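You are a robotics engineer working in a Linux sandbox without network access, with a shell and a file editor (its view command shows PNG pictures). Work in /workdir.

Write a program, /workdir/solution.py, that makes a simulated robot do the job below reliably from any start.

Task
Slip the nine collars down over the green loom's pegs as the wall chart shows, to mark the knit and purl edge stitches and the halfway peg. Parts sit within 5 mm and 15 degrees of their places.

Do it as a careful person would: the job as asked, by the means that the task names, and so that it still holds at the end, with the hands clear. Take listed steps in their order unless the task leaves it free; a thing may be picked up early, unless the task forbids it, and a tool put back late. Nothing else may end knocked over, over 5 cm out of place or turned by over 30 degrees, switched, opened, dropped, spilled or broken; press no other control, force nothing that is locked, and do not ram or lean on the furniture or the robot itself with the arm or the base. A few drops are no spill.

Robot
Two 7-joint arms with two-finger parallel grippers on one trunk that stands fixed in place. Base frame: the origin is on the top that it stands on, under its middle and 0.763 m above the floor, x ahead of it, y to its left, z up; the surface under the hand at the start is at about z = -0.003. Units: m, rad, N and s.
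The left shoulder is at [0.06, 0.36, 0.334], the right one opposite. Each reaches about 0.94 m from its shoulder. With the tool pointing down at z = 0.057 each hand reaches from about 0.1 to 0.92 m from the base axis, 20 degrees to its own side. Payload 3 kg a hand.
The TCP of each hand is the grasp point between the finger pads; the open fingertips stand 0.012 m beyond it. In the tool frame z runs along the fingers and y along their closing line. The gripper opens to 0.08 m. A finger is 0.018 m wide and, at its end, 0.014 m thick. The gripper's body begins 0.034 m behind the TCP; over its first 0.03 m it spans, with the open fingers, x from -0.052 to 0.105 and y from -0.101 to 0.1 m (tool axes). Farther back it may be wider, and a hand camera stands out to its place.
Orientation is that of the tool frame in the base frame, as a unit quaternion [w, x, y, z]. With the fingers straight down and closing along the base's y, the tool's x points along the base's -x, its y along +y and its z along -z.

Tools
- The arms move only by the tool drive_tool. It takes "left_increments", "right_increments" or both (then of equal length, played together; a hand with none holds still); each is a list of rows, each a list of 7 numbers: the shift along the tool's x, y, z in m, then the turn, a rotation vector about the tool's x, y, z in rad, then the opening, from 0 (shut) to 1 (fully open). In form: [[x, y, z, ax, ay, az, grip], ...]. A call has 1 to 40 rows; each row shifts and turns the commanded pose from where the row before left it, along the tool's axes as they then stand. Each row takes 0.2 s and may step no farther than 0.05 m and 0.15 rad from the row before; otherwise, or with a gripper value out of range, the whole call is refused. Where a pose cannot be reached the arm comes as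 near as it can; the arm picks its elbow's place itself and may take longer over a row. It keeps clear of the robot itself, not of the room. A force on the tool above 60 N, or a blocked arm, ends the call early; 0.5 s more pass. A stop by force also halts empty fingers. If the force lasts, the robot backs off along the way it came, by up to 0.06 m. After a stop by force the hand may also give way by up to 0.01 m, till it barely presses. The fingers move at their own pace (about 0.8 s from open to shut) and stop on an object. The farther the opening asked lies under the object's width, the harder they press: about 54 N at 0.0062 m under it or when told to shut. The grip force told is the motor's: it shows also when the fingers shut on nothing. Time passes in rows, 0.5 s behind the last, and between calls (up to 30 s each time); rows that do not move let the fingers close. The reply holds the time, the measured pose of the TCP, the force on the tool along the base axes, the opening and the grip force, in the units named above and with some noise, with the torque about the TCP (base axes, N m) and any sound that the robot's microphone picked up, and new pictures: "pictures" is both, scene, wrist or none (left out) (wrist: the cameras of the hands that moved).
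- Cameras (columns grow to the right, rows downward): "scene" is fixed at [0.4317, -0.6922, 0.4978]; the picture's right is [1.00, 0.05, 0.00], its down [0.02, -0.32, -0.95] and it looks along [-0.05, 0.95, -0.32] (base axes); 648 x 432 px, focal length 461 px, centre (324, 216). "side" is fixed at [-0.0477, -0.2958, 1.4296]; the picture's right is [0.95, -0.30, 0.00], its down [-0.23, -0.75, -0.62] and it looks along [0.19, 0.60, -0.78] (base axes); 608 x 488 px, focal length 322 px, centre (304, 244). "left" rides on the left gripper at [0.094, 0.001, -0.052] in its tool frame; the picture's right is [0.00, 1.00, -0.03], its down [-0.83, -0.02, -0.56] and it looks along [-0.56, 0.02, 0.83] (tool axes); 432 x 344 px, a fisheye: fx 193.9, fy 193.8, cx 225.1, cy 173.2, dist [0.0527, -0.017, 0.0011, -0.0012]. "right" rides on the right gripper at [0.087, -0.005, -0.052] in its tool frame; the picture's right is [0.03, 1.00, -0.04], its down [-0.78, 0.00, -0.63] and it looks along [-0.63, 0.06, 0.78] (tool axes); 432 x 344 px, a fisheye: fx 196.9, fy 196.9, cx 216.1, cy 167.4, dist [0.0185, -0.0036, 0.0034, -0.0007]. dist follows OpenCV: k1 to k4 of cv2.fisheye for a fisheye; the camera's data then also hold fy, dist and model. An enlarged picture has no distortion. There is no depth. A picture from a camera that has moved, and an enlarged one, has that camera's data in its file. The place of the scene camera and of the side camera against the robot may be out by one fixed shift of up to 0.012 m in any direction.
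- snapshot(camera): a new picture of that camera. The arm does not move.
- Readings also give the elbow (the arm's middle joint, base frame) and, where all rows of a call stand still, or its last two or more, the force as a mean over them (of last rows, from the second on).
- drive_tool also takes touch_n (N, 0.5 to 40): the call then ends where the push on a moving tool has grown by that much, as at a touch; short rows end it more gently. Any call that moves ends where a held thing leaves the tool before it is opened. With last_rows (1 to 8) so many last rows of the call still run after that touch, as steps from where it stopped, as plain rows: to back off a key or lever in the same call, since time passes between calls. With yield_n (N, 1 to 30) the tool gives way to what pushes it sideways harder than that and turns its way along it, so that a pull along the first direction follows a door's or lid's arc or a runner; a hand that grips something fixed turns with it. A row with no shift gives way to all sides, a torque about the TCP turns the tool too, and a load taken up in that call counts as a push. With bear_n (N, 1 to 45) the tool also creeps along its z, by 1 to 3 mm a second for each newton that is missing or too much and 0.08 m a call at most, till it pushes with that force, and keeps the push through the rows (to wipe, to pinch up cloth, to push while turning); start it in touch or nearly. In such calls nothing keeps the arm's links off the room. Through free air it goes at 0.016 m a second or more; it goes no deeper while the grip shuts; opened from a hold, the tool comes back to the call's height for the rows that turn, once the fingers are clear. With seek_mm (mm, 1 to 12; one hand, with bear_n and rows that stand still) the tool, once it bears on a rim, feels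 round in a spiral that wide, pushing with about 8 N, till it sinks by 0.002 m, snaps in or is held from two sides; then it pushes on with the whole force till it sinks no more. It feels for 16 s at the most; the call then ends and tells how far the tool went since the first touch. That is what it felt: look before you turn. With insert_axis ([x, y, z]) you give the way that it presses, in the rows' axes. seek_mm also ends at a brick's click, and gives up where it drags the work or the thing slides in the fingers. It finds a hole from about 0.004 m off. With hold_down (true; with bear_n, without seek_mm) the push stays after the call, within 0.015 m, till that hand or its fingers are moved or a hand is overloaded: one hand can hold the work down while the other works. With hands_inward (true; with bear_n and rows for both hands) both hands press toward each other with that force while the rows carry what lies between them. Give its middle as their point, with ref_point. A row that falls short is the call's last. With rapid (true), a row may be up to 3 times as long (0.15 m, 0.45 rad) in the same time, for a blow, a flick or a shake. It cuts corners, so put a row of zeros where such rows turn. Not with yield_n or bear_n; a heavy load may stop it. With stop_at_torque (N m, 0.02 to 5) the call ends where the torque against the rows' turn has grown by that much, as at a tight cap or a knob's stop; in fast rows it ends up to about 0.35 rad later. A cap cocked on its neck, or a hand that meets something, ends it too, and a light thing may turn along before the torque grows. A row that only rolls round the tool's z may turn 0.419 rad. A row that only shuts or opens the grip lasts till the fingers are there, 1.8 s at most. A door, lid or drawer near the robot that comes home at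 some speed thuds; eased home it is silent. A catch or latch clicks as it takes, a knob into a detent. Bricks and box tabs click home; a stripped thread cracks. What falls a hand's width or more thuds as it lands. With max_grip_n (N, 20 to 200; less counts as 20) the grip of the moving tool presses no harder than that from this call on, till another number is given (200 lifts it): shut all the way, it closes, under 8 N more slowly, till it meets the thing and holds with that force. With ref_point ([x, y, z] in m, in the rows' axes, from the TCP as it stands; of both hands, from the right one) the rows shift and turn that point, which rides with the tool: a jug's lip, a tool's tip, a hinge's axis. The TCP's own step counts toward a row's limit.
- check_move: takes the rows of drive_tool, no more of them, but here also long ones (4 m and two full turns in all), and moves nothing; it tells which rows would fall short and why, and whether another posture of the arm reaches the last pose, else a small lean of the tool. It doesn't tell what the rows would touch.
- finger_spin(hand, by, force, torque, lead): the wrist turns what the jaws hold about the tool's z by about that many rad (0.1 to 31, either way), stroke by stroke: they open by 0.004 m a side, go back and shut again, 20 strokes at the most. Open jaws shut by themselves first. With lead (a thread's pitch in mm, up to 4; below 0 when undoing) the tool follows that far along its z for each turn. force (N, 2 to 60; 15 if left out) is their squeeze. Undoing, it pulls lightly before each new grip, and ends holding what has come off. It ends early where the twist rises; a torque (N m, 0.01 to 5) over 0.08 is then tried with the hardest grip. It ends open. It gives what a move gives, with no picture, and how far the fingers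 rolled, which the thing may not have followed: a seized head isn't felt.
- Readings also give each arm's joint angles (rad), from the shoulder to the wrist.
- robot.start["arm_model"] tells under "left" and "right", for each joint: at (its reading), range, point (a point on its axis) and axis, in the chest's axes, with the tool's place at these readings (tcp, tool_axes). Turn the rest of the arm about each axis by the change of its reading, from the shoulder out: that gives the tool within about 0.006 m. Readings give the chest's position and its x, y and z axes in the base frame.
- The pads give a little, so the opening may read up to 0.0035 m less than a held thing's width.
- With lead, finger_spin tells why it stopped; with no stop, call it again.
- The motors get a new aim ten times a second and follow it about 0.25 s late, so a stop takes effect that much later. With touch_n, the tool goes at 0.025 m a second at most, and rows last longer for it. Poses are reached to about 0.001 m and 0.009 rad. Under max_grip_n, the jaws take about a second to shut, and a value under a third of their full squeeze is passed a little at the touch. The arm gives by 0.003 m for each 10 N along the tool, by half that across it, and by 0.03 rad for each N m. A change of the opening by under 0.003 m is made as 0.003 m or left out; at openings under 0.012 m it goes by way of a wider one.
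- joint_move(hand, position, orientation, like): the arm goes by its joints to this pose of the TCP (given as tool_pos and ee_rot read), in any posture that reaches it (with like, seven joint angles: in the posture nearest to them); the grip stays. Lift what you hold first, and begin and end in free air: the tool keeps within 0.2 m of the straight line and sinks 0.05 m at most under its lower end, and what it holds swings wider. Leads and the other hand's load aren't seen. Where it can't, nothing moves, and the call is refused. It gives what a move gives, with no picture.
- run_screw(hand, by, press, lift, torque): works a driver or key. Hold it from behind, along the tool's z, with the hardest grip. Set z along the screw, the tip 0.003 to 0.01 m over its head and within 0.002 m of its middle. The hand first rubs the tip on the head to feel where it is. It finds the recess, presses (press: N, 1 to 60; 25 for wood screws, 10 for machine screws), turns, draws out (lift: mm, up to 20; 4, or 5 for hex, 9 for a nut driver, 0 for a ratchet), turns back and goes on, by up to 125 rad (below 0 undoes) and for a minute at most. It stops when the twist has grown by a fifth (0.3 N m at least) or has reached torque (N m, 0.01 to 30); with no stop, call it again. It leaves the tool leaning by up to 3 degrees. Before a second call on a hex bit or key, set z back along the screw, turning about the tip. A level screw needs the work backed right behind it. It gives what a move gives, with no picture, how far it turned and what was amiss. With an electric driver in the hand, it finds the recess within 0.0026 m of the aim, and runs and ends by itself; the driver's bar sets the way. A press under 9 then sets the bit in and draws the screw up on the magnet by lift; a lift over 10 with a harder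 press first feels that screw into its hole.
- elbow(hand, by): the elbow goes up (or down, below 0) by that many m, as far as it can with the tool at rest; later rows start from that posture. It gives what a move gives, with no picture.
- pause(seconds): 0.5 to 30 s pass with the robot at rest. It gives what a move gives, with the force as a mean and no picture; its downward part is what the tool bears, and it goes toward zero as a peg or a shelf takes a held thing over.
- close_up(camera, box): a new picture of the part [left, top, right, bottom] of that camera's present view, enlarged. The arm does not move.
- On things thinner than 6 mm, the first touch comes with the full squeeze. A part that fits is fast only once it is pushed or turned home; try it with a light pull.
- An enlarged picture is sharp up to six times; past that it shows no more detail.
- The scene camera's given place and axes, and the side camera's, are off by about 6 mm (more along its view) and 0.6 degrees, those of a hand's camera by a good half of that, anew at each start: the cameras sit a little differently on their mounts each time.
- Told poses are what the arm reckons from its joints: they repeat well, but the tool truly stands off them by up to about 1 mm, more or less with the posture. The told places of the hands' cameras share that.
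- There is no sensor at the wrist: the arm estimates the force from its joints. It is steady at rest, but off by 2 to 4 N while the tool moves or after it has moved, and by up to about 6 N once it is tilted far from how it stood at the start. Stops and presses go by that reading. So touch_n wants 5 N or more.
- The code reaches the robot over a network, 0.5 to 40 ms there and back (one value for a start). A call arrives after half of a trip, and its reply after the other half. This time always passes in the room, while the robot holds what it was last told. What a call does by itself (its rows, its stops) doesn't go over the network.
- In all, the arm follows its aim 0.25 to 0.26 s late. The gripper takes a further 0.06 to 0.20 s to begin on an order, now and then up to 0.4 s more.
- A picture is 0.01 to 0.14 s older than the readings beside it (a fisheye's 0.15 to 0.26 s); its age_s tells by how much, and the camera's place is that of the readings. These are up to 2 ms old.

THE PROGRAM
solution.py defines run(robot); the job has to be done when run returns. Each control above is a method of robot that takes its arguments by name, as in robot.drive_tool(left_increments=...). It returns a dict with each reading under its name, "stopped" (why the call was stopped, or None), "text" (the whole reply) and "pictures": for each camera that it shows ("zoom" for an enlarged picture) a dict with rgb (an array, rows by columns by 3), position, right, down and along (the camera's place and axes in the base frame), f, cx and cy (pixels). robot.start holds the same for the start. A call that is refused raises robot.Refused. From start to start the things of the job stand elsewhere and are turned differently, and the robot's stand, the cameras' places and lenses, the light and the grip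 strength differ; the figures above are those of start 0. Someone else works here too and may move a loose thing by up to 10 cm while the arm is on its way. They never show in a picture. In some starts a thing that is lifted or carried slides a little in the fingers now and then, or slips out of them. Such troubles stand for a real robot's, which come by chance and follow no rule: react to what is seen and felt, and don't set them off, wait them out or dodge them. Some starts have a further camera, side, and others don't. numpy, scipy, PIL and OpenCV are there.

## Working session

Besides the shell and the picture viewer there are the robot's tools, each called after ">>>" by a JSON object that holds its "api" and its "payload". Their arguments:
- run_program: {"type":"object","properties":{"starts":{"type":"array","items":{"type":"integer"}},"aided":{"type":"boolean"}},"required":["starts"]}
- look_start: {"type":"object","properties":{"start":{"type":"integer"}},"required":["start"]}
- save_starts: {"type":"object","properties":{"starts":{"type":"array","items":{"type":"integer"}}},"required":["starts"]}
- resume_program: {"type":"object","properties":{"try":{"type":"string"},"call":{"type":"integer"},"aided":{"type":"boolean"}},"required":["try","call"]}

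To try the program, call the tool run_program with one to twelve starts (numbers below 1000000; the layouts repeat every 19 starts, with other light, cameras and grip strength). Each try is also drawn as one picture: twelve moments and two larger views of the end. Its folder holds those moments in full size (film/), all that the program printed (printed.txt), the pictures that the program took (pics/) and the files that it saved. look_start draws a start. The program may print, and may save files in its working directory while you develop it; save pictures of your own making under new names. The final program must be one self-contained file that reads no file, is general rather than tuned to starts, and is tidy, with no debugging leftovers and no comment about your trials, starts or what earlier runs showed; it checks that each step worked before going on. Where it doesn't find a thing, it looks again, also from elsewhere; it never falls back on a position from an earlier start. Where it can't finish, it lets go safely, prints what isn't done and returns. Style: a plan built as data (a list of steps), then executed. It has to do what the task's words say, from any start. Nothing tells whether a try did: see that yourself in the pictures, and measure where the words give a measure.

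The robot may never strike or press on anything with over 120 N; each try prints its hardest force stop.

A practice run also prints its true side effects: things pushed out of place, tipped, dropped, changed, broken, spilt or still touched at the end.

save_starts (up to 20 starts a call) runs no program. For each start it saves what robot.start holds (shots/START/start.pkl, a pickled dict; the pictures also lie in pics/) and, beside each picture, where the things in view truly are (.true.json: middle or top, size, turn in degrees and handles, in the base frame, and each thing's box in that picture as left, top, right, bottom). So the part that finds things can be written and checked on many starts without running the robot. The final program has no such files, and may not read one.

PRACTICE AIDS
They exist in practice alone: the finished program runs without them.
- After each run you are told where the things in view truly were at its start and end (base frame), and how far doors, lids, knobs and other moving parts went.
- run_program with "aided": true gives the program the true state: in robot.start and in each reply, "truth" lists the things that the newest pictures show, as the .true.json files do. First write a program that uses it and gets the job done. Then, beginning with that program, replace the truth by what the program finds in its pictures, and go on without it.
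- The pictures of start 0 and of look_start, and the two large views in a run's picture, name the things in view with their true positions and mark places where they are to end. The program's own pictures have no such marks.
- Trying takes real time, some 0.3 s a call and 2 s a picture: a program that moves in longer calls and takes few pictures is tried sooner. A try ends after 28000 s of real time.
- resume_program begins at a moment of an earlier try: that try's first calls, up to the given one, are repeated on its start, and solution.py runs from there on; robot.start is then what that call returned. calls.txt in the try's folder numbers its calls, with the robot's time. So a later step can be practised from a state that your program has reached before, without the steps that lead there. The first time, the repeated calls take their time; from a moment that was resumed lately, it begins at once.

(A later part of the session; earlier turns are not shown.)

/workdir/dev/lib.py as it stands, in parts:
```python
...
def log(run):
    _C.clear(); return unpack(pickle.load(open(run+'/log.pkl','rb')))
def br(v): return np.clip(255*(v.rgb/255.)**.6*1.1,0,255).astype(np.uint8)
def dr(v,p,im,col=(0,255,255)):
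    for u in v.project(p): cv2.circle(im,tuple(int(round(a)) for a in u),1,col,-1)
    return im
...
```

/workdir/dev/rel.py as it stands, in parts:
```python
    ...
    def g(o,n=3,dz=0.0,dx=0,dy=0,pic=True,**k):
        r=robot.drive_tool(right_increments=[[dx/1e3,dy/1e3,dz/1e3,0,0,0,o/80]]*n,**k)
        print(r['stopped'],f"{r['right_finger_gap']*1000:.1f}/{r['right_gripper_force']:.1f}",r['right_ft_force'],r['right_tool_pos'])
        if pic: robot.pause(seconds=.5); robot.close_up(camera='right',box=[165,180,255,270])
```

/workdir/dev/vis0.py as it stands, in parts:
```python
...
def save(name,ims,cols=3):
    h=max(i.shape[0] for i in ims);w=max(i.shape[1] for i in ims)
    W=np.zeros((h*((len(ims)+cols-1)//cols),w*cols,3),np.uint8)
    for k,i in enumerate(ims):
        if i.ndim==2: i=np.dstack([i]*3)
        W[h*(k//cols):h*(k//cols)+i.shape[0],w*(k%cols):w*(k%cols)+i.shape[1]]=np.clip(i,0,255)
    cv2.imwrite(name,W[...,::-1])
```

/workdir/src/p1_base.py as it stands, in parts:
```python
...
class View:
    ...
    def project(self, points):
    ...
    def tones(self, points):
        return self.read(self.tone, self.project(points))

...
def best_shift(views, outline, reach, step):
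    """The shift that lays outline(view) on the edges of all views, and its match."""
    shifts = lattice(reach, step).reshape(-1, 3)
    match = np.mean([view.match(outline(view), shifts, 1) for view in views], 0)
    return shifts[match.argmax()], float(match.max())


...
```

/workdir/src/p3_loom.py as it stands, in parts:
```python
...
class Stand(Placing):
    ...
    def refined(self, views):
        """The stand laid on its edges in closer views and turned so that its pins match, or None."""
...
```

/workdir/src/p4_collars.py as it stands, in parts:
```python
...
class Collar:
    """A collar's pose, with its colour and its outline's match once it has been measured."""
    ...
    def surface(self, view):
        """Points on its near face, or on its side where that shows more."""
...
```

```bash
cd /workdir && cat src/p3_loom.py src/p4_collars.py src/p5_grasp.py
```

```text
# ---------------------------------------------------------------- the loom and the stand

@dataclass
class Placing:
    """Where a flat shape lies, how it is turned and how large it is."""
    centre: np.ndarray
    yaw: float
    scale: float

    def points(self, shape):
        return self.centre + self.scale * shape @ turn([0, 0, self.yaw])[:, :2].T


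class Loom(Placing):
    """The loom; its centre is at the height of the peg heads."""

    @property
    def heads(self):
        return self.points(PLACES)

    @property
    def table_z(self):
        return self.centre[2] - HEAD_Z * self.scale

    def seat(self, peg):
        """The middle of a collar that is right down on this peg."""
        return self.heads[peg] + (RAIL_Z + COLLAR_H / 2 - HEAD_Z) * self.scale * UP

    def fitted(self, measured, rescale):
        """The loom that lies best on the measured heads {place: point}."""
        seen = np.array(list(measured.values()))
        model, flat = PLACES[list(measured)] @ [1, 1j], seen[:, :2] @ [1, 1j]
        spread = model - model.mean()
        gain = np.vdot(spread, flat) / np.vdot(spread, spread)
        gain = gain if rescale else gain / abs(gain) * self.scale
        centre = flat.mean() - gain * model.mean()
        return Loom(np.array([centre.real, centre.imag, np.median(seen[:, 2])]),
                    float(np.angle(gain)), float(abs(gain)))

    def around(self, point, reach):
        return [int(i) for i in np.flatnonzero(norm((self.heads - point)[:, :2]) < reach)]


class Stand(Placing):
    """The collar stand; its centre is on its top."""

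    @property
    def pins(self):
        return self.points(PINS) + (PIN_Z - STAND_Z) * self.scale * UP

    @property
    def top(self):
        grid = np.meshgrid(np.linspace(-0.5, 0.5, 56), np.linspace(-0.5, 0.5, 23))
        return self.points(STAND_SIZE * np.stack(grid, -1).reshape(-1, 2))

    def covers(self, point):
        offset = (point - self.centre) @ turn([0, 0, self.yaw])
        return (abs(offset[:2]) < self.scale * STAND_SIZE / 2 + MM).all()

    def outline(self):
        corners = self.points(STAND_SIZE / 2 * [(1, 1), (-1, 1), (-1, -1), (1, -1)])
        return joined([(np.linspace(a, b, count), np.tile(unit(b - a), (count, 1)))
                       for a, b, count in zip(corners, np.roll(corners, -1, 0), (50, 25) * 2)])

    def pin_outline(self):
        return joined([arc(pin, 0.85 * PIN_R * self.scale, *np.eye(3)[:2], np.arange(12) * np.pi / 6)
                       for pin in self.pins])

    def refined(self, views):
        """The stand laid on its edges in closer views and turned so that its pins match, or None."""
        def stand(x):
            return Stand(at_height(x, self.centre[2]), x[2], self.scale)

        def match(candidate):
            return agreement(views, lambda view: candidate.pin_outline())

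        x = fit_outline(views, lambda view, x: stand(x).outline(), [*self.centre[:2], self.yaw],
                        [4 * MM, 4 * MM, 0.05], (15, 8, 3))
        best = max(stand(x), stand(x + [0, 0, np.pi]), key=match)
        return best if match(best) > 0.25 else None

    def tracked(self, views, place):
        """The stand shifted to where close views of a place show its edges and pins."""
        points, tangents = joined([self.outline(), self.pin_outline()])
        near = norm(points - place) < 0.033
        if near.sum() < 30:
            return self
        shift, match = best_shift(views, lambda view: (points[near], tangents[near]),
                                  [6 * MM, 6 * MM, 1.2 * MM], 0.4 * MM)
        return replace(self, centre=self.centre + shift * [1, 1, 0]) if match > 0.5 else self


class Ground:
    """A wide view laid flat on a level plane."""
    STEP = 2.5 * MM

    def __init__(self, view, z):
        self.points = at_height(view.place, z) + lattice([0.4, 0.55, 0], self.STEP)[:, :, 0]
        sight = (self.points - view.place) @ view.tool
        self.seen = view.shows(self.points) & (-sight[..., 0] < 2 * sight[..., 2])
        tone = view.tones(self.points)
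        self.red, self.green, self.blue = np.moveaxis(tone - np.median(tone[self.seen], 0), -1, 0)

    @cached_property
    def room(self):
        """Per cell: how far the bare table top extends around it."""
        tint = cv2.blur(np.hypot(self.red - self.green, self.blue - self.green), (3, 3))
        bare = (tint < 0.25) & (ndimage.gaussian_gradient_magnitude(self.green, 1) < 0.05)
        return ndimage.distance_transform_edt(bare & self.seen) * self.STEP

    def read(self, image, points):
        cells = np.moveaxis((points - self.points[0, 0])[..., :2] / self.STEP, -1, 0)
        return ndimage.map_coordinates(image, cells, order=1)

    def locate(self, mask, shape, weights, scales):
        """Centre, yaw and scale at which weighted points cover the mask best, and how well."""
        wide, fine = (cv2.GaussianBlur(np.float32(mask & self.seen), (0, 0), s) for s in (3, 1.5))
        half, guesses = int(1.2 * norm(shape).max() / self.STEP), []
        for yaw in np.radians(np.arange(-180, 0, 3)):
            for scale in scales:
                cells = Placing(np.zeros(3), yaw, scale / self.STEP).points(shape)[:, :2]
                kernel = np.zeros((2 * half + 1, 2 * half + 1), np.float32)
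                np.add.at(kernel, tuple(np.rint(cells + half).astype(int).T), weights)
                cover = cv2.filter2D(wide, -1, kernel, borderType=cv2.BORDER_CONSTANT)
                centre = self.points.reshape(-1, 3)[cover.argmax()]
                guesses.append((cover.max(), [*centre[:2], yaw, scale]))
        x = np.array(max(guesses)[1])
        for image in (wide, fine):
            best = optimize.minimize(
                lambda x: -weights @ self.read(image, Placing(at_height(x, 0), *x[2:]).points(shape)),
                x, method="Nelder-Mead",
                options={"initial_simplex": np.vstack([x, x + np.diag([0.004, 0.004, 0.02, 0.02])])})
            x = best.x
        return x[:2], x[2], x[3], -best.fun


def find_loom(view, table_z):
    """The rough place of the green loom in a wide view from above, or None."""
    ground = Ground(view, table_z + RAIL_Z)
    green = (ground.green - ground.blue > 0.35) & (ground.green - ground.red > -0.08)
    centre, yaw, scale, cover = ground.locate(green, PLACES, np.ones(COUNT) / COUNT, (0.92, 1, 1.08))
    if cover < 0.55 or not 0.8 < scale < 1.2:
        return None
    return Loom(at_height(centre, table_z + HEAD_Z * scale), yaw, scale)


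def find_stand(view, loom):
    """The rough place of the brown stand near the loom in a wide view from above, or None."""
    scale, z = loom.scale, loom.table_z + STAND_Z * loom.scale
    ground = Ground(view, z)
    brown = (ground.red - ground.green > 0.08) & (ground.red - ground.blue > 0.12)
    brown &= (ground.green < -0.15) & (ground.points[..., 0] > 0)
    brown &= norm(ground.points - loom.centre) < 0.42
    shape = lattice([*STAND_SIZE / 2 + 12 * MM, 0], 3 * MM).reshape(-1, 3)[:, :2]
    inside = (abs(shape) < STAND_SIZE / 2).all(1)
    weights = inside / inside.sum() - ~inside / (~inside).sum()
    centre, yaw, _, cover = ground.locate(brown, shape, weights, [scale])
    return Stand(at_height(centre, z), yaw, scale) if cover > 0.45 else None


def peg_near(views, head, scale):
    """The shift to the likeliest peg right by this head, and its match."""
    return best_shift(views, lambda view: peg_outline(view, head, scale),
                      [1.8 * MM, 1.8 * MM, 1.2 * MM], 0.3 * MM)


def measure_pegs(views, loom, places, reach):
    """The heads {place: point} of those pegs that all views show, within reach of the loom's."""
    heads, scale = loom.heads, loom.scale
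    shifts = lattice(reach, 1 * MM).reshape(-1, 3)
    match = 0
    for view in views:
        for place in places:
            slack = round(0.8 * MM * view.picture["f"] / norm(heads[place] - view.place))
            match = match + view.match(peg_outline(view, heads[place], scale), shifts, slack)
    heads, measured = heads + shifts[match.argmax()], {}
    for place in places:
        shift, match = peg_near(views, heads[place], scale)
        head = fit_outline(views, lambda view, x: peg_outline(view, x, scale, stem=False),
                           heads[place] + shift, [1 * MM] * 3, (3, 2))
        worst = min(agreement([view], lambda v: peg_outline(v, head, scale)) for view in views)
        if match > 0.5 and worst > 0.3:
            measured[place] = head
    return measured



# ---------------------------------------------------------------- the collars

CIRCLE = np.arange(24) * np.pi / 12
SIDE_ON = 1.15  # from this slant on, a collar's hole no longer shows
POSES = [UP, *(heading(a) for a in np.arange(10) * np.pi / 10),
         *(unit(heading(a) + UP) for a in np.arange(10) * np.pi / 5)]


@dataclass(eq=False)
class Collar:
    """A collar's pose, with its colour and its outline's match once it has been measured."""
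    centre: np.ndarray
    axis: np.ndarray
    scale: float
    colour: str = None
    match: float = 0.0

    @property
    def upright(self):
        return abs(self.axis[2]) > np.cos(0.3)

    @property
    def half_height(self):
        cos = min(abs(self.axis[2]), 1.0)
        return self.scale * (COLLAR_H / 2 * cos + COLLAR_R * np.sqrt(1 - cos ** 2))

    def overlaps(self, other):
        return norm((other.centre - self.centre)[:2]) < 7.5 * MM

    def resting_at(self, view, z):
        """The collar moved along the line of sight till it rests on a surface of this height."""
        sight = self.centre - view.place
        return replace(self, centre=view.place + sight * (z + self.half_height - view.place[2]) / sight[2])

    def facing(self, view):
        """Its axis and its radius toward the camera, the direction across, and the view's slant."""
        eye = unit(view.place - self.centre)
        axis = self.axis if self.axis @ eye > 0 else -self.axis
        near = unit(eye - (eye @ axis) * axis)
        return axis, near, np.cross(axis, near), np.arccos(min(eye @ axis, 1.0))

    def outline(self, view, slant=None):
        """Its silhouette and, unless the slant is side-on, its near face with the hole."""
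        axis, near, across, own_slant = self.facing(view)
        slant = own_slant if slant is None else slant
        radius, half = COLLAR_R * self.scale, COLLAR_H * self.scale / 2 * axis
        front = np.linspace(-1.35, 1.35, 14)
        parts = [arc(self.centre + half, radius, -near, across, front),
                 arc(self.centre - half, radius, near, across, front)]
        along = np.linspace(-0.8, 0.8, 9 if slant > 0.6 else 3)[:, None] * half
        parts += [(self.centre + side * radius * across + along, np.tile(axis, (len(along), 1)))
                  for side in (-1, 1)]
        if slant < SIDE_ON:
            parts += [arc(self.centre + half, radius, near, across, front[1::2]),
                      arc(self.centre + half, MOUTH_R * self.scale, near, across, CIRCLE)]
        return joined(parts)

    def surface(self, view):
        """Points on its near face, or on its side where that shows more."""
        axis, near, across, slant = self.facing(view)
        half = COLLAR_H * self.scale / 2 * axis
        if slant < 0.8:
            return arc(self.centre + half, 0.84 * COLLAR_R * self.scale, near, across, CIRCLE)[0]
        return joined([arc(self.centre + part * half, COLLAR_R * self.scale, near, across,
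                           np.linspace(-0.7, 0.7, 8)) for part in (-0.6, 0, 0.6)])[0]

    def tint(self, views):
        """The colour of its surface in these views, if it is that of a collar."""
        tones = np.concatenate([view.tones(self.surface(view)) for view in views])
        red, blue = tones[:, 0] - tones[:, 1], tones[:, 2] - tones[:, 1]
        shares = {"purple": (blue > 0.25) & (blue > red) & (red > 0),
                  "orange": (red > 0.35) & (red - blue > 0.7),
                  "white": (abs(red) < 0.22) & (-0.4 < blue) & (blue < 0.18)}
        return next((name for name, share in shares.items() if share.mean() > 0.5), None)

    def support(self, view):
        """How well its outline lies on edges; its weakest side, or its hole, counts half."""
        pixels, _, doubled = view.trace(self.outline(view))
        hits = (view.read(view.directions, pixels) * doubled).sum(-1)
        bearings = unit(pixels - view.project(self.centre))
        sides = np.exp(6 * bearings @ bearings.T)
        weakest = (sides @ hits / sides.sum(1)).min()
        if self.facing(view)[3] < SIDE_ON:
            weakest = min(weakest, hits[-len(CIRCLE):].mean())
        return (hits.mean() + weakest) / 2

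    def refined(self, views):
        """The collar laid on the nearest edges; its height changes only if several views tell it."""
        _, near, across, _ = self.facing(views[0])

        def collar(x):
            return Collar(self.centre + x[:3], unit(self.axis + x[3] * near + x[4] * across),
                          self.scale)

        rise, searches = (MM, (6, 4, 2)) if len(views) > 1 else (0.1 * MM, (4, 3, 2))
        slants = {view: self.facing(view)[3] for view in views}
        found = collar(fit_outline(views, lambda view, x: collar(x).outline(view, slants[view]),
                                   np.zeros(5), [MM, MM, rise, 0.1, 0.1], searches))
        return replace(found, colour=found.tint(views),
                       match=float(np.mean([found.support(view) for view in views])))


def likeliest(views, guesses):
    """The collar that fits the views best, from one rough guess for each of POSES."""
    others = sorted(guesses[1:], key=lambda guess: -guess.match)[:2]
    upright, *others = (guess.refined(views) for guess in [guesses[0], *others])
    other = max(others, key=lambda collar: collar.match)
    return other if other.match > upright.match + 0.1 else upright


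def find_collars(view, centre, scale):
    """The collars that a view from above shows on the level around centre."""
    shifts, peaks, found = lattice([20 * MM, 20 * MM, 0], 0.4 * MM)[:, :, 0], [], []
    for middle in centre + lattice([0.08, 0.08, 0], 0.04).reshape(-1, 3):
        match = np.max([view.match(Collar(middle, axis, scale).outline(view), shifts)
                        for axis in POSES], 0) * view.shows(middle + shifts, 12)
        best = (match > 0.45) & (match == ndimage.maximum_filter(match, 15))
        peaks += zip(match[best], middle + shifts[best])
    for _, place in sorted(peaks, key=lambda peak: -peak[0])[:40]:
        if all(norm(place - other.centre) > 7 * MM for other in found):
            collar = measure_collar([view], place, [2.5 * MM, 2.5 * MM, 0], scale)
            if collar:
                found.append(collar)
    return found


def measure_collar(views, place, reach, scale):
    """The collar that the views show within reach of the place, or None."""
    guesses = []
    for axis in POSES:
        shift, match = best_shift(views, Collar(place, axis, scale).outline, reach, 0.5 * MM)
        guesses.append(Collar(place + shift, axis, scale, match=match))
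    collar = likeliest(views, guesses)
    return collar if collar.colour and collar.match > 0.33 else None


def colour_on(views, seat, scale):
    """The colour of the collar that is down at this seat on a peg, or None."""
    shift, _ = best_shift(views, Collar(seat + MM * UP, UP, scale).outline,
                          [1.6 * MM, 1.6 * MM, 3.2 * MM], 0.4 * MM)
    collar = Collar(seat + MM * UP + shift, UP, scale).refined(views)
    off = collar.centre - seat
    return collar.colour if collar.match > 0.16 and norm(off[:2]) < 3 * MM and off[2] < 6 * MM else None


def measure_hold(view, held, gap):
    """How far a collar held upright has shifted and leans in the fingers, and the match."""
    centre, closing, found = view.tcp + view.tool @ held.centre, view.tool[:, 1], []
    scale = 0.96 * held.scale  # its rounded edges shorten the silhouette
    flattening = 1 - min((gap + 0.5 * MM) / (2 * COLLAR_R * scale), 1)
    for lean in np.linspace(-0.6, 0.6, 13):
        axis = view.tool @ [np.sin(lean), 0, np.cos(lean)]
        points, tangents = Collar(centre, axis, scale).outline(view, SIDE_ON)
        aside = (points - centre) @ closing
        points -= flattening * aside[:, None] * closing
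        free = abs(aside) < 0.85 * COLLAR_R * scale
        shift, match = drift(view, (points[free], tangents[free]), [0.6 * MM, 5 * MM])
        found.append((shift, lean, match))
    return max(found, key=lambda fit: fit[2] - 0.2 * abs(fit[1]))


# ---------------------------------------------------------------- room for the fingers

@dataclass
class Grasp:
    """A pose of the upright tool around a collar of this width."""
    tcp: np.ndarray
    yaw: float
    width: float
    merit: float


def posts(tops, radius):
    """Obstacles as upright posts: rows of x, y, the top's z and the radius."""
    return np.c_[np.reshape(tops, (-1, 3)), np.full(len(tops), radius)]


def clearance(obstacles, tcp, yaw, width):
    """The least room between the obstacles and the fingers as they close on a width."""
    x, y, z = ((obstacles[:, :3] - tcp) @ tool_axes(yaw)).T
    inner = (width - SQUEEZES[0]) / 2
    outer = (width + PLAY) / 2 + FINGER_THICK + 0.5 * np.maximum(-z - 5 * MM, 0)
    beyond = np.stack([abs(x) - FINGER_HALF_WIDTH, np.maximum(inner - abs(y), abs(y) - outer)], -1)
    distance = norm(np.maximum(beyond, 0)) + np.minimum(beyond.max(-1), 0)
    return np.min(distance - obstacles[:, 3], initial=4 * MM)


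def plan_grasp(arm, collar, obstacles, offsets, wanted_yaw, avoided_yaws=()):
    """The roomiest grasp with the collar at one of these offsets along the tool's x, or None.

    Earlier offsets are preferred. A collar that is not upright is gripped across its axis or,
    failing that, by its faces.
    """
    foot = collar.centre[2] - collar.half_height
    z = max(foot + TIP_LIFT, collar.centre[2] - 2.5 * MM) + TIP_Z
    distance = norm(obstacles[:, :2] - collar.centre[:2])
    obstacles = obstacles[(3.5 * MM < distance) & (distance < 0.05) & (obstacles[:, 2] > foot + 4 * MM)]
    ways = [(yaw, 2 * COLLAR_R, 0.0) for yaw in arm.yaws(collar.centre, 93)]
    if not collar.upright:
        along = np.arctan2(collar.axis[1], collar.axis[0])
        turns = [(along + i * np.pi / 2, *((COLLAR_H, 4.5 * MM) if i % 2 else (2 * COLLAR_R, 0.0)))
                 for i in range(-6, 7, 1 if abs(collar.axis[2]) < 0.3 else 2)]
        ways = [way for way in turns if ways[0][0] <= way[0] <= ways[-1][0]]
    grasps = []
    for yaw, width, cost in ways:
        cost += 0.15 * MM * abs(yaw - wanted_yaw)
        cost += 2 * MM * sum(abs(np.sin(yaw - avoided)) < 0.25 for avoided in avoided_yaws)
        for offset in offsets:
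            tcp = at_height(collar.centre + offset * heading(yaw), z)
            if arm.allows(tcp, yaw):
                room = clearance(obstacles, tcp, yaw, width * collar.scale)
                grasps.append(Grasp(tcp, yaw, width * collar.scale,
                                    room - cost - 0.4 * abs(offset - offsets[0])))
    return max(grasps, key=lambda grasp: grasp.merit, default=None)
```

```bash
cd /workdir && for f in wrap ed brief show v1 rel s3 s5 lib mont; do echo "#### $f"; cat dev/$f.py; done; ls runs | tail -12
```

```text
#### wrap


import pickle as _pk
_LOG=[]; _V={}
def _pack(a):
    if isinstance(a,View):
        if id(a) not in _V:
            p={k:v for k,v in a.picture.items() if k!='rgb'}
            _V[id(a)]=(a,('VIEW',cv2.imencode('.png',a.rgb)[1],p,a.place,a.axes,a.tcp,a.tool))
        return _V[id(a)][1]
    if isinstance(a,(Collar,Placing,Grasp)): return ('OBJ',type(a).__name__,dict(vars(a)))
    if isinstance(a,(list,tuple)): return [_pack(x) for x in a]
    if isinstance(a,(Arm,Job)): return getattr(a,'name','job')
    if isinstance(a,np.ndarray): return a.copy()
    return a
def _hook(owner,name,extra=None):
    f=owner[name] if isinstance(owner,dict) else getattr(owner,name)
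    def g(*a,**k):
        if name=='measure_collar' and len(a[0])==1: return f(*a,**k)
        if name=='drift' and a[2][1]==5*MM: return f(*a,**k)
        e=[name,_pack(a),'FAILED',None]; _LOG.append(e)
        try: r=f(*a,**k)
        except Failed as x: e[2]='FAILED '+str(x); raise
        e[2]=_pack(r); e[3]=extra and extra(*a); return r
    if isinstance(owner,dict): owner[name]=g
    else: setattr(owner,name,g)
for _n in 'find_loom find_stand measure_pegs find_collars measure_collar colour_on measure_hold drift'.split(): _hook(globals(),_n)
_st=lambda a,*_:(a.gap,a.reading[a.name+'_gripper_force'],a.reading['time_s'],a.tcp,a.yaw,a.tilt,a.reading.get(a.name+'_joint angles'))
for _n in 'lower grip'.split(): _hook(Arm,_n,_st)
for _n in 'pick slip_on set_down survey park grasp_for'.split(): _hook(Job,_n)
_fo=Arm.follow
def _f(self,w,*a,**k):
    r=_fo(self,w,*a,**k)
    if r: _LOG.append(['stop',[self.name,w[-1],self.tcp,self.reading['text']],r,None])
    return r
Arm.follow=_f
_rel=Job.release
def _r(self):
    if self.held and self.loom.around(self.arm.tcp,8*MM):
        measure_hold(self.arm.look(self.arm.tcp+self.arm.axes@self.held.centre,.03),self.held,self.arm.gap); _LOG[-1][0]='down_hold'
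    _rel(self)
Job.release=_r
PATIENCE=7
_run=run
def run(robot):
    try: _run(robot)
    finally: _pk.dump(_LOG,open('log.pkl','wb'))
#### ed
def sub(path, old, new):
    s=open('/workdir/src/'+path).read()
    assert s.count(old)==1,(path,s.count(old),old[:60])
    open('/workdir/src/'+path,'w').write(s.replace(old,new))
def block(path, start, end, new):
    s=open('/workdir/src/'+path).read()
    assert s.count(start)==1,(path,s.count(start),start)
    i=s.index(start); j=s.index(end,i+len(start)) if end else len(s)
    open('/workdir/src/'+path,'w').write(s[:i]+new+s[j:])
#### brief
from lib import *
for run in sys.argv[1:]:
  L=log(run); print('\n==',run,end='')
  for i,(n,a,r,x) in enumerate(L):
    f=isinstance(r,str) and r.startswith('FAILED')
    if n=='pick': print(f'\n{i} {a[1].colour[0]}{"" if a[1].upright else "L"} mer{L[i+1][2].merit*1000:.1f}' if L[i+1][2] else f'\n{i} nograsp',end=' ')
    elif n=='survey': print(f'\n{i} survey',end=' ')
    elif n=='slip_on': print(f'>{a[1]}',end=' ')
    elif n=='set_down': print(f'DOWN{a[1]}',end=' ')
    if f: print('[F]',end=' '); continue
    if n=='grip' and (a[1]<.0135 or not r): print(f'g{a[1]*1000:.1f}:{x[0]*1000:.1f}/{x[1]:.0f}{"" if r else "!"}',end=' ')
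    elif n=='lower': e=(x[3]-a[1])*1000; print(f'lo{norm(e[:2]):.1f},{e[2]:.0f}'+(f'/{x[1]:.0f}N' if x[1]>.5 else ''),end=' ')
    elif n in('measure_hold','down_hold'): s=r[0]@a[0].tool*1000; print(f'{n[0]}h{np.sign(s[0])*norm(s[::2]):.1f},{r[1]:.1f},{r[2]:.2f}'.replace('0.','.'),end=' ')
    elif n=='drift' and a[2][0]>MM: print(f'dr{norm(r[0])*1000:.1f}',end=' ')
    elif n=='measure_collar' and not r: print(f'(none{i})',end=' ')
    elif n=='stop': print('STOP',r.split(':')[-1][:24],end=' ')
    elif n=='measure_pegs' and r and a[3][2]<4*MM:
        d=norm(np.mean([r[p]-a[1].heads[p] for p in r],0)[:2])*1000
        if d>1.2: print(f'loom{d:.1f}',end=' ')
print()
#### show
from lib import *
L=log(sys.argv[1]); lo,hi=(int(sys.argv[2]),int(sys.argv[3])) if len(sys.argv)>2 else (0,9999)
for i,(n,a,r,x) in enumerate(L):
    if not lo<=i<=hi: continue
    if isinstance(r,str) and r.startswith('FAILED'): print(i,n,r[:110]); continue
    if n=='measure_pegs': print(i,'pegs missing',[p for p in a[2] if p not in r],np.mean([r[p]-a[1].heads[p] for p in r],0)*1000 if r else '',''.join((e[2] or '-')[0] for e in L[i+1:i+9] if e[0]=='colour_on'))
    elif n=='find_collars': print(i,'found',' '.join(f'{c.colour[0]}{c.match:.2f}{"" if c.upright else "L"}' for c in r))
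    elif n=='measure_collar': print(i,'close',cs(r),r and (r.centre-a[1])*1000)
    elif n in('measure_hold','down_hold'): print(i,'  '+n[-9:],r[0]@a[0].tool*1000,round(r[1],2),round(r[2],2))
    elif n=='drift': print(i,'  drift',r[0]@a[0].tool*1000,round(r[1],2))
    elif n=='lower': print(i,'  lower',(x[3]-a[1])*1000,x[:3],round(x[4],2),round(x[5],2))
    elif n=='grip':
        if a[1]<.0135 or not r: print(i,'  grip',round(a[1]*1000,1),x[:3],r)
    elif n=='pick': print(i,'pick merit',round(L[i+1][2].merit*1000,1))
    elif n in('slip_on','set_down','park','survey'): print(i,n,a[1:])
    elif n=='stop': print(i,'STOP',a[0],a[1][0],a[1][1:],a[2],r[:90],[l[:200] for l in a[3].split('\n') if 'short' in l or (a[0]+'_joint angles') in l])
#### v1
from lib import *
L=log(sys.argv[1]); ims=[]
for i in map(int,sys.argv[2:]):
    n,a,r,x=L[i]
    if n=='find_collars':
        v=a[0]; im=br(v)
        for c in r:
            dr(v,c.outline(v)[0][::2],im); u=v.project(c.centre); cv2.putText(im,f'{c.colour[0]}{c.match:.2f}',(int(u[0])+14,int(u[1])),0,.45,(255,255,0))
            print(i,cs(c))
        ims.append(im)
    elif n=='measure_collar':
        print(i,a[1]*1000,cs(r))
        for v in a[0]:
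            im=br(v); dr(v,a[1][None],im,(255,0,0))
            if r: dr(v,r.outline(v)[0][::2],im)
            ims.append(im)
    elif n in('measure_hold','down_hold'):
        v,h,gap=a; c=Collar(v.tcp+v.tool@h.centre+r[0],v.tool@[np.sin(r[1]),0,np.cos(r[1])],h.scale)
        ims.append(dr(v,c.outline(v)[0][::2],br(v)))
    elif n=='drift':
        v=a[0]; ims.append(dr(v,a[1][0]+r[0],br(v)))
    elif n=='measure_pegs':
        for v in a[0]:
            ims.append(dr(v,np.array(list(r.values())),br(v)))
print([i.shape for i in ims])
save('v/a.png',[cv2.resize(i,(432,432)) for i in ims],3)
#### rel
import numpy as np
def run(robot):
    def g(o,n=3,dz=0.0,dx=0,dy=0,pic=True,**k):
        r=robot.drive_tool(right_increments=[[dx/1e3,dy/1e3,dz/1e3,0,0,0,o/80]]*n,**k)
        print(r['stopped'],f"{r['right_finger_gap']*1000:.1f}/{r['right_gripper_force']:.1f}",r['right_ft_force'],r['right_tool_pos'])
        if pic: robot.pause(seconds=.5); robot.close_up(camera='right',box=[165,180,255,270])
#### s3
from lib import *
ims=[]; pos=[];neg=[]
for run in sys.argv[1:]:
  L=log(run); placed=set(); loom=None
  for i,(n,a,r,x) in enumerate(L):
    if n=='slip_on' and not isinstance(r,str): placed.add(a[1])
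    if n=='measure_pegs': loom=a[1]
    if n=='colour_on':
        vs,seat,sc=a; peg=int(norm((loom.heads-seat)[:,:2]).argmin())
        if 'start14' in run and '016' in run and peg==1 and i>420: continue
        shift,m0=best_shift(vs, Collar(seat + MM * UP, UP, sc).outline,[1.6 * MM, 1.6 * MM, 3.2 * MM], 0.4 * MM)
        c=Collar(seat + MM * UP + shift, UP, sc).refined(vs); r=colour_on(*a)
        (pos if peg in placed else neg).append((c.match,m0,c.colour or '-'))
        if (peg in placed and r!=COLOURS[CHART[peg]]) or (peg not in placed and r):
            print(run[-3:],i,peg,peg in placed,cs(c),(c.centre-seat)*1000,round(m0,2))
            for v in vs:
                im=dr(v,c.outline(v)[0][::3],br(v)); u=v.project(seat)
                ims.append(cv2.resize(cv2.getRectSubPix(im,(90,90),tuple(map(float,u))),(180,180)))
print(len(pos),sorted(round(p[0],2) for p in pos)[:30]); print(len(neg),[(round(p[0],2),p[2][0]) for p in sorted(neg)[-20:]]); print([(round(p[0],2),p[2][0]) for p in neg if p[2]!='-'])
if ims: save('v/a.png',ims[:24],6)
#### s5
from lib import *
for run in sys.argv[1:]:
  L=log(run); print(run)
  for i,(n,a,r,x) in enumerate(L):
    if n=='slip_on': peg=a[1]
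    if n=='down_hold':
        nx=next((e for e in L[i:] if e[0]=='measure_pegs'),None); loom=nx[1][1]; v=a[0]; head=loom.heads[peg]
        after=np.mean([nx[2][p]-loom.heads[p] for p in nx[2]],0)
        ids=[j for j in loom.around(head,.036) if j]
        s,m=drift(v,joined([peg_outline(v,loom.heads[j],loom.scale) for j in ids]),[4*MM,4*MM])
        before=L[i-3][2][0] if L[i-3][0]=='drift' and L[i-2][0]=='drift' else L[i-4][2][0]
        g=L[i+1]; lo=next(e for e in L[i::-1] if e[0]=='lower')
        print(' ',peg,'before',before@v.tool*1000,'down',s@v.tool*1000,round(m,2),'after',after@v.tool*1000,'rel',round(g[3][0]*1000,1),round(g[3][2]-lo[3][2],1))
#### lib
import glob,pickle,sys,time
for _f in sorted(glob.glob('/workdir/src/p*.py')): exec(compile(open(_f).read(),_f,'exec'))
from vis0 import save
np.set_printoptions(precision=2,suppress=True,linewidth=170)
def datas():
    out={}
    for f in sorted(glob.glob('/workdir/runs/*/data.pkl')): out[int(f.split('start')[1].split('/')[0])]=f
    for s in sorted(out): yield s,pickle.load(open(out[s],'rb'))
def views(D,k): return [View(*a) for a in D[k]]
def draw(v,pts,im=None,col=(255,0,0)):
    im=v.rgb.copy() if im is None else im
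    for u in np.rint(v.project(pts)).astype(int):
        if 0<=u[0]<im.shape[1] and 0<=u[1]<im.shape[0]: im[u[1],u[0]]=col
    return im
_C={}
def unpack(a):
    if isinstance(a,tuple) and a and isinstance(a[0],str) and a[0]=='VIEW':
        if id(a) not in _C: _C[id(a)]=(a,View(dict(a[2],rgb=cv2.imdecode(a[1],1)),*a[3:]))
        return _C[id(a)][1]
    if isinstance(a,tuple) and a and isinstance(a[0],str) and a[0]=='OBJ': return globals()[a[1]](**a[2])
    if isinstance(a,list): return [unpack(x) for x in a]
    return a
def log(run):
    _C.clear(); return unpack(pickle.load(open(run+'/log.pkl','rb')))
def br(v): return np.clip(255*(v.rgb/255.)**.6*1.1,0,255).astype(np.uint8)
def dr(v,p,im,col=(0,255,255)):
    for u in v.project(p): cv2.circle(im,tuple(int(round(a)) for a in u),1,col,-1)
    return im
def cs(c): return c and f'{(c.colour or "-")[0]}{np.round(c.centre*1000,1)} t{np.degrees(np.arccos(min(1,abs(c.axis[2])))):.0f} m{c.match:.2f}'
#### mont
import sys
from PIL import Image,ImageDraw
import os
def mont(files,out,cols=3,scale=1.0):
    ims=[Image.open(f).convert('RGB') for f in files]
    ims=[i.resize((int(i.width*scale),int(i.height*scale)),Image.LANCZOS) for i in ims]
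    w=max(i.width for i in ims);h=max(i.height for i in ims)
    W=Image.new('RGB',(w*cols,h*((len(ims)+cols-1)//cols)))
    for k,i in enumerate(ims):
        ImageDraw.Draw(i).text((2,2),os.path.basename(files[k]),fill=(255,255,0))
        W.paste(i,(w*(k%cols),h*(k//cols)))
    W.save(out)
if __name__=='__main__': mont(sys.argv[4:],sys.argv[1],int(sys.argv[2]),float(sys.argv[3]))
017_start14
018_start14
019_start14
020_start0
020_start1
020_start14
020_start9
021_start0
022_start0
023_start0
024_start0
025_start0
```

```bash
cd /workdir && cat solution.py | tail -12; sed -n 215,230p runs/020_start0/calls.txt | cut -c1-200; cp dev/rel.py solution.py; cat >> solution.py <<'E'
    g(9.8,1)
    g(9.8,7,dz=1.0,touch_n=8)
    g(15.35,3)
    g(15.35,4,dz=-2.0)
    g(15.35,4,dz=-6.0)
E
```

```text
import numpy as np
def run(robot):
    def g(o,n=3,dz=0.0,dx=0,dy=0,pic=True,**k):
        r=robot.drive_tool(right_increments=[[dx/1e3,dy/1e3,dz/1e3,0,0,0,o/80]]*n,**k)
        print(r['stopped'],f"{r['right_finger_gap']*1000:.1f}/{r['right_gripper_force']:.1f}",r['right_ft_force'],r['right_tool_pos'])
        if pic: robot.pause(seconds=.5); robot.close_up(camera='right',box=[165,180,255,270])
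    g(15.35); g(12.3); g(15.35); g(15.35,2,dz=2.5); g(15.35,1,dz=1.5); g(15.35,2,dz=-3.25)
215 230.3 s drive_tool
216 231.4 s pause
217 231.4 s close_up
218 235.0 s drive_tool
219 236.1 s pause
220 236.1 s close_up
221 237.9 s drive_tool
222 239.1 s pause
223 239.1 s close_up
224 240.4 s drive_tool
225 241.6 s drive_tool
226 241.6 s check_move
227 244.3 s drive_tool
228 245.4 s pause
229 245.4 s close_up
230 246.3 s drive_tool
```

>>> {"api": "resume_program", "payload": {"try": "020_start0", "call": 223}}

```text
start 0: the program ran to its end; ended at 251 s after 15 calls; force stops 0; side effects: collar is still touched; picture: runs/026_start0/film.png
truly, at the start (base frame, m): serpentine knitting loom middle [0.339, 0.183, 0.013], turned -81.0 degrees; knit peg collar middle [0.226, 0.078, 0.012], turned 89.0 degrees; purl peg collar middle [0.147, 0.13, 0.0], turned -6.0 degrees; knit peg collar middle [0.222, 0.029, 0.012], turned -7.0 degrees; purl peg collar middle [0.184, 0.086, 0.012], turned 100.0 degrees; knit peg collar middle [0.194, 0.048, 0.012], turned 84.0 degrees; purl peg collar middle [0.229, 0.002, 0.012], turned -58.0 degrees; knit peg collar middle [0.186, -0.049, 0.0], turned -114.0 degrees; purl peg collar middle [0.173, -0.02, 0.0], turned 167.0 degrees; halfway peg collar middle [0.203, -0.013, 0.012], turned 157.0 degrees; bead jar lid middle [0.702, -0.048, 0.086], turned -54.0 degrees; crochet hook middle [0.563, 0.048, -0.001], turned -92.0 degrees; bead jar middle [0.702, -0.048, 0.043], turned -54.0 degrees; crochet hook middle [0.617, 0.095, 0.001], turned -86.0 degrees; notions dish middle [0.706, 0.051, 0.013], turned -81.0 degrees; hook pot middle [0.688, 0.175, 0.041], turned -93.0 degrees
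truly, at the end (base frame, m): serpentine knitting loom middle [0.341, 0.183, 0.013], turned -80.0 degrees; knit peg collar middle [0.308, 0.078, 0.011], turned -148.0 degrees; purl peg collar middle [0.303, 0.095, 0.013], turned 28.0 degrees; knit peg collar middle [0.331, 0.096, 0.011], turned 17.0 degrees; purl peg collar middle [0.312, 0.062, 0.011], turned 151.0 degrees; knit peg collar middle [0.301, 0.112, 0.011], turned 88.0 degrees; purl peg collar middle [0.23, 0.002, 0.012], turned -58.0 degrees; knit peg collar middle [0.186, -0.049, 0.0], turned -114.0 degrees; purl peg collar middle [0.328, 0.112, 0.041], turned 96.0 degrees; halfway peg collar middle [0.204, -0.012, 0.012], turned 157.0 degrees; collar stand middle [0.211, 0.029, 0.007], turned -79.0 degrees; crochet hook middle [0.563, 0.048, -0.001], turned -92.0 degrees; crochet hook middle [0.617, 0.095, 0.001], turned -86.0 degrees; lamp remote middle [0.502, -0.137, 0.003], turned -83.0 degrees; lamp key middle [0.503, -0.142, 0.009], slid to -0.0 (shut 0.0, open 0.001); spot key middle [0.506, -0.164, 0.009], slid to -0.0 (shut 0.0, open 0.001)
truly, parts that move: lamp key slides from 0 (shut) to 1 (open) mm: -0 at the start, -0 to -0 on the way, -0 at the end; spot key slides from 0 (shut) to 1 (open) mm: -0 at the start, -0 to -0 on the way, -0 at the end
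None 10.3/7.3 [-0.5, -0.1, 0.0] [0.326, 0.1105, 0.0259]
None 10.3/7.1 [0.5, -2.1, 7.0] [0.3267, 0.1115, 0.0209]
None 15.4/0.0 [0.7, 0.0, 0.7] [0.3268, 0.1117, 0.0209]
None 15.4/0.1 [0.6, -1.5, -1.1] [0.3264, 0.1108, 0.0267]
None 15.4/0.1 [-0.6, -0.2, 0.8] [0.3264, 0.1108, 0.0514]
```

```bash
cd /workdir && cp dev/rel.py solution.py; cat >> solution.py <<'E'
    g(9.8,4,dz=-6.0,pic=False)
    for o in (15.4,16.4,17.4,18.4,19.4,20.4,21.4,22.4):
        g(o); g(o-3.1,pic=False)
E
```

```text
(no output)
```

>>> {"api": "resume_program", "payload": {"try": "020_start0", "call": 223}}

```text
start 0: the program ran to its end; ended at 268 s after 33 calls; force stops 0; side effects: none; picture: runs/027_start0/film.png
truly, at the start (base frame, m): serpentine knitting loom middle [0.339, 0.183, 0.013], turned -81.0 degrees; knit peg collar middle [0.226, 0.078, 0.012], turned 89.0 degrees; purl peg collar middle [0.147, 0.13, 0.0], turned -6.0 degrees; knit peg collar middle [0.222, 0.029, 0.012], turned -7.0 degrees; purl peg collar middle [0.184, 0.086, 0.012], turned 100.0 degrees; knit peg collar middle [0.194, 0.048, 0.012], turned 84.0 degrees; purl peg collar middle [0.229, 0.002, 0.012], turned -58.0 degrees; knit peg collar middle [0.186, -0.049, 0.0], turned -114.0 degrees; purl peg collar middle [0.173, -0.02, 0.0], turned 167.0 degrees; halfway peg collar middle [0.203, -0.013, 0.012], turned 157.0 degrees; bead jar lid middle [0.702, -0.048, 0.086], turned -54.0 degrees; crochet hook middle [0.563, 0.048, -0.001], turned -92.0 degrees; bead jar middle [0.702, -0.048, 0.043], turned -54.0 degrees; crochet hook middle [0.617, 0.095, 0.001], turned -86.0 degrees; notions dish middle [0.706, 0.051, 0.013], turned -81.0 degrees; hook pot middle [0.688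, 0.175, 0.041], turned -93.0 degrees
truly, at the end (base frame, m): serpentine knitting loom middle [0.339, 0.182, 0.013], turned -81.0 degrees; knit peg collar middle [0.306, 0.077, 0.011], turned -149.0 degrees; purl peg collar middle [0.301, 0.093, 0.013], turned 41.0 degrees; knit peg collar middle [0.328, 0.094, 0.011], turned 15.0 degrees; purl peg collar middle [0.31, 0.061, 0.011], turned 150.0 degrees; knit peg collar middle [0.3, 0.11, 0.011], turned 95.0 degrees; purl peg collar middle [0.23, 0.002, 0.012], turned -58.0 degrees; knit peg collar middle [0.186, -0.049, 0.0], turned -114.0 degrees; purl peg collar middle [0.326, 0.11, 0.011], turned 103.0 degrees; halfway peg collar middle [0.204, -0.012, 0.012], turned 157.0 degrees; coil stitch marker middle [0.301, 0.094, 0.008], turned -81.0 degrees; collar stand middle [0.211, 0.029, 0.007], turned -79.0 degrees; crochet hook middle [0.563, 0.048, -0.001], turned -92.0 degrees; crochet hook middle [0.617, 0.095, 0.001], turned -86.0 degrees; lamp remote middle [0.502, -0.137, 0.003], turned -83.0 degrees; lamp key middle [0.503, -0.142, 0.009], slid to -0.0 (shut 0.0, open 0.001)
truly, parts that move: lamp key slides from 0 (shut) to 1 (open) mm: -0 at the start, -0 to -0 on the way, -0 at the end
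None 10.3/7.2 [-0.2, 0.0, 1.3] [0.3268, 0.1107, 0.0499]
None 15.4/0.0 [-0.1, 0.1, 0.9] [0.3259, 0.1106, 0.0499]
None 12.4/0.1 [-0.2, 0.2, 1.0] [0.3258, 0.1106, 0.0499]
None 16.2/0.0 [0.2, 0.2, 0.9] [0.3259, 0.1106, 0.0498]
None 13.2/0.0 [-0.1, 0.2, 1.2] [0.3259, 0.1106, 0.0498]
None 17.3/0.1 [-0.1, 0.2, 0.9] [0.3259, 0.1106, 0.0497]
None 14.3/0.0 [0.1, 0.0, 0.8] [0.3259, 0.1106, 0.0497]
None 18.4/0.1 [0.0, 0.1, 1.0] [0.326, 0.1106, 0.0496]
None 15.4/0.0 [-0.1, -0.2, 0.9] [0.326, 0.1106, 0.0496]
None 19.2/0.1 [0.0, -0.1, 0.9] [0.326, 0.1106, 0.0496]
None 16.2/0.0 [0.3, 0.4, 0.2] [0.3262, 0.1107, 0.0504]
None 20.3/0.0 [0.0, 0.6, 0.2] [0.3262, 0.1107, 0.0504]
None 17.3/0.0 [-0.1, 0.7, 0.0] [0.3262, 0.1107, 0.0503]
None 21.3/0.1 [0.0, 0.5, 0.0] [0.3262, 0.1107, 0.0503]
None 18.4/0.1 [0.1, 0.3, 0.0] [0.3262, 0.1107, 0.0502]
None 22.4/0.1 [0.2, 0.3, 0.1] [0.3262, 0.1107, 0.0502]
None 19.2/0.1 [-0.1, 0.6, 0.1] [0.3262, 0.1107, 0.0502]
```

```bash
cd /workdir && python3 dev/mont.py v/a.png 4 0.5 runs/027_start0/pics/*zoom*.png; ls runs/027_start0/pics | head -30
```

```text
255_zoom.json
255_zoom.png
259_zoom.json
259_zoom.png
263_zoom.json
263_zoom.png
267_zoom.json
267_zoom.png
272_zoom.json
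272_zoom.png
276_zoom.json
276_zoom.png
280_zoom.json
280_zoom.png
284_zoom.json
284_zoom.png
289_zoom.json
289_zoom.png
```

View /workdir/v/a.png

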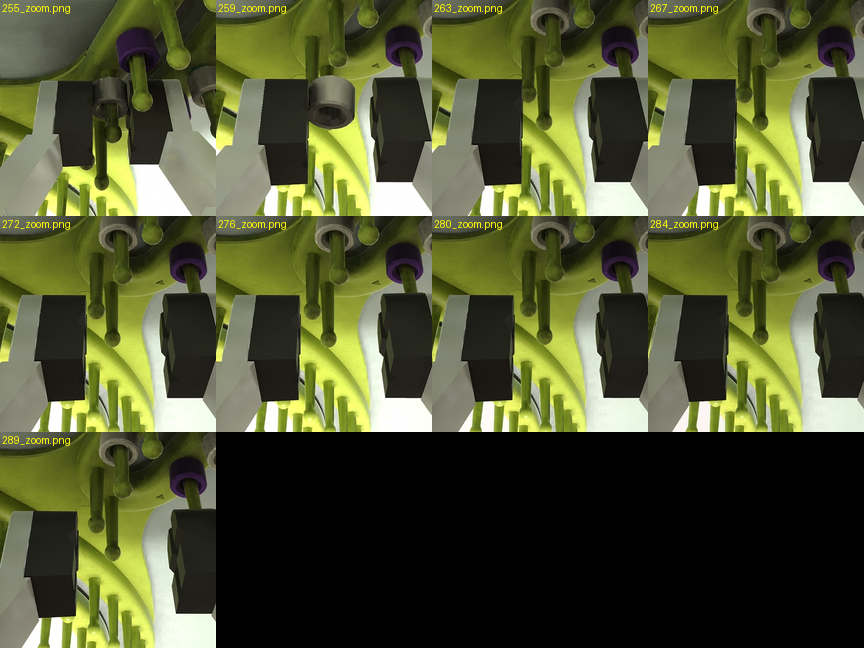

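```bash
cd /workdir && cat >> dev/s3.py <<'E'
print('m0 pos',sorted(round(p[1],2) for p in pos)[:12],'neg',sorted(round(p[1],2) for p in neg)[-12:], np.percentile([p[1] for p in neg],[50,80,90]))
E
python3 dev/s3.py runs/020* runs/016*; grep -h -o "Setback.*" runs/0{16,20}*/printed.txt | cut -c1-200 | sort | uniq -c | sort -rn | head -12; python3 - <<'E'
import sys; sys.path.insert(0,'dev')
from lib import *
for run in sorted(glob.glob('runs/020*')):
    for i,(n,a,r,x) in enumerate(log(run)):
        if n=='stop' and 'left the' in r: print(run,i,r,[l for l in a[3].split('\n') if 'grip' in l or 'gap' in l or 'sound' in l])
E
```

```text
rt0 176 135 True -[325.7 111.4   8.4] t4 m-0.01 [-2.12 -0.47 -1.89] 0.23
rt0 185 135 True -[326.8 110.2   7.2] t12 m0.10 [-1.28 -1.79 -3.  ] 0.32
rt0 194 135 True -[326.5 109.3   8.5] t12 m-0.01 [-1.28 -2.4  -2.05] 0.17
rt0 221 135 True -[326.7 110.2   8.8] t4 m0.01 [-1.19 -1.88 -1.41] 0.27
t14 211 136 True -[402.5 210.8  11.8] t3 m0.34 [ 0.2   0.22 -0.25] 0.65
t14 246 136 True -[402.1 211.3  12.7] t5 m0.27 [0.02 0.05 0.15] 0.6
t14 266 69 True o[492.6 286.   12.1] t14 m0.16 [-0.23 -0.74 -0.39] 0.49
t14 268 69 True o[492.4 285.8  11.9] t3 m0.13 [-0.39 -0.88 -0.59] 0.52
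t14 270 69 True o[492.6 286.2  12.4] t2 m0.13 [-0.11 -0.72 -0.27] 0.52
365 [-0.01, -0.01, 0.01, 0.1, 0.13, 0.13, 0.16, 0.19, 0.21, 0.24, 0.26, 0.26, 0.27, 0.27, 0.27, 0.28, 0.28, 0.28, 0.28, 0.29, 0.29, 0.29, 0.29, 0.3, 0.3, 0.3, 0.3, 0.3, 0.3, 0.31]
351 [(0.12, '-'), (0.13, '-'), (0.13, '-'), (0.14, '-'), (0.15, '-'), (0.16, '-'), (0.16, '-'), (0.17, '-'), (0.18, '-'), (0.18, '-'), (0.18, '-'), (0.2, '-'), (0.2, '-'), (0.2, '-'), (0.23, '-'), (0.24, '-'), (0.25, '-'), (0.25, '-'), (0.25, '-'), (0.27, '-')]
[]
m0 pos [0.17, 0.23, 0.27, 0.32, 0.49, 0.52, 0.52, 0.52, 0.58, 0.59, 0.59, 0.6] neg [0.37, 0.37, 0.37, 0.37, 0.37, 0.38, 0.38, 0.38, 0.38, 0.39, 0.4, 0.41] [0.18 0.23 0.25]
      3 Setback (purl collar on peg 137): the collar does not show between the fingers
      3 Setback (knit collar on peg 3): the collar has moved between the fingers
      2 Setback (purl collar on peg 137): the collar has moved between the fingers
      2 Setback (knit collar on peg 134): the collar has moved between the fingers
      1 Setback (purl collar on peg 4): the fingers met something beside the collar
      1 Setback (purl collar on peg 4): the collar has moved between the fingers
      1 Setback (purl collar on peg 4): it is unclear which end of the loom bears the arrow
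      1 Setback (purl collar on peg 137): the fingers met something beside the collar
      1 Setback (purl collar on peg 137): the arm fell short
      1 Setback (purl collar on peg 137): stopped in row 4 (right hand): the held thing left the tool; the commanded pose is now the measured one
      1 Setback (purl collar on peg 137): it is unclear which end of the loom bears the arrow
      1 Setback (purl collar on peg 135): the right collar does not show on pegs [135]
runs/020_start0 282 stopped in row 4 (right hand): the held thing left the tool; the commanded pose is now the measured one ['left_finger_gap: 0.0799', 'left_gripper_force: 0.0', 'right_finger_gap: 0.01', 'right_gripper_force: 2.7']
```

```bash
cd /workdir && python3 - <<'E'
import sys; sys.path.insert(0,'dev')
from lib import *
L=log('runs/020_start14'); ims=[]
for i in (211,246,266):
    vs,seat,sc=L[i][1]
    shift,m0=best_shift(vs, Collar(seat + MM * UP, UP, sc).outline,[1.6 * MM, 1.6 * MM, 3.2 * MM], 0.4 * MM)
    c=Collar(seat + MM * UP + shift, UP, sc).refined(vs)
    for v in vs:
        t=v.tones(c.surface(v)); print(i,np.median(np.exp(t)-15,0),np.sort(t[:,2]-t[:,1])[::3],np.sort(t[:,0]-t[:,1])[::3])
        im=dr(v,c.surface(v),br(v)); u=v.project(seat)
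        ims.append(cv2.resize(cv2.getRectSubPix(im,(90,90),tuple(map(float,u))),(150,150)))
save('v/a.png',ims,6)
E
```

```text
211 [28.76 20.81 28.08] [-0.72 -0.42 -0.05  0.08  0.35  0.41  0.43  0.48] [-0.1  -0.06  0.05  0.09  0.19  0.25  0.28  0.3 ]
211 [23.7  19.85 26.06] [-0.65 -0.42 -0.04  0.02  0.2   0.38  0.46  0.55] [-0.1  -0.03  0.05  0.08  0.16  0.24  0.3   0.33]
246 [25.3  17.   24.99] [-0.7  -0.32 -0.05  0.19  0.33  0.4   0.44  0.47] [-0.08 -0.03  0.05  0.14  0.21  0.26  0.27  0.29]
246 [25.38 20.89 26.71] [-0.71 -0.39 -0.32  0.    0.16  0.34  0.46  0.55] [-0.11 -0.06 -0.02  0.05  0.13  0.21  0.28  0.32]
266 [44.13 21.65  2.76] [-0.86 -0.82 -0.81 -0.72 -0.69 -0.68 -0.66 -0.58] [-0.11  0.18  0.31  0.38  0.42  0.5   0.56  0.61]
266 [33.98 18.01  2.11] [-0.78 -0.75 -0.71 -0.67 -0.62 -0.6  -0.55 -0.37] [-0.11 -0.1   0.02  0.12  0.42  0.44  0.51  0.54]
```

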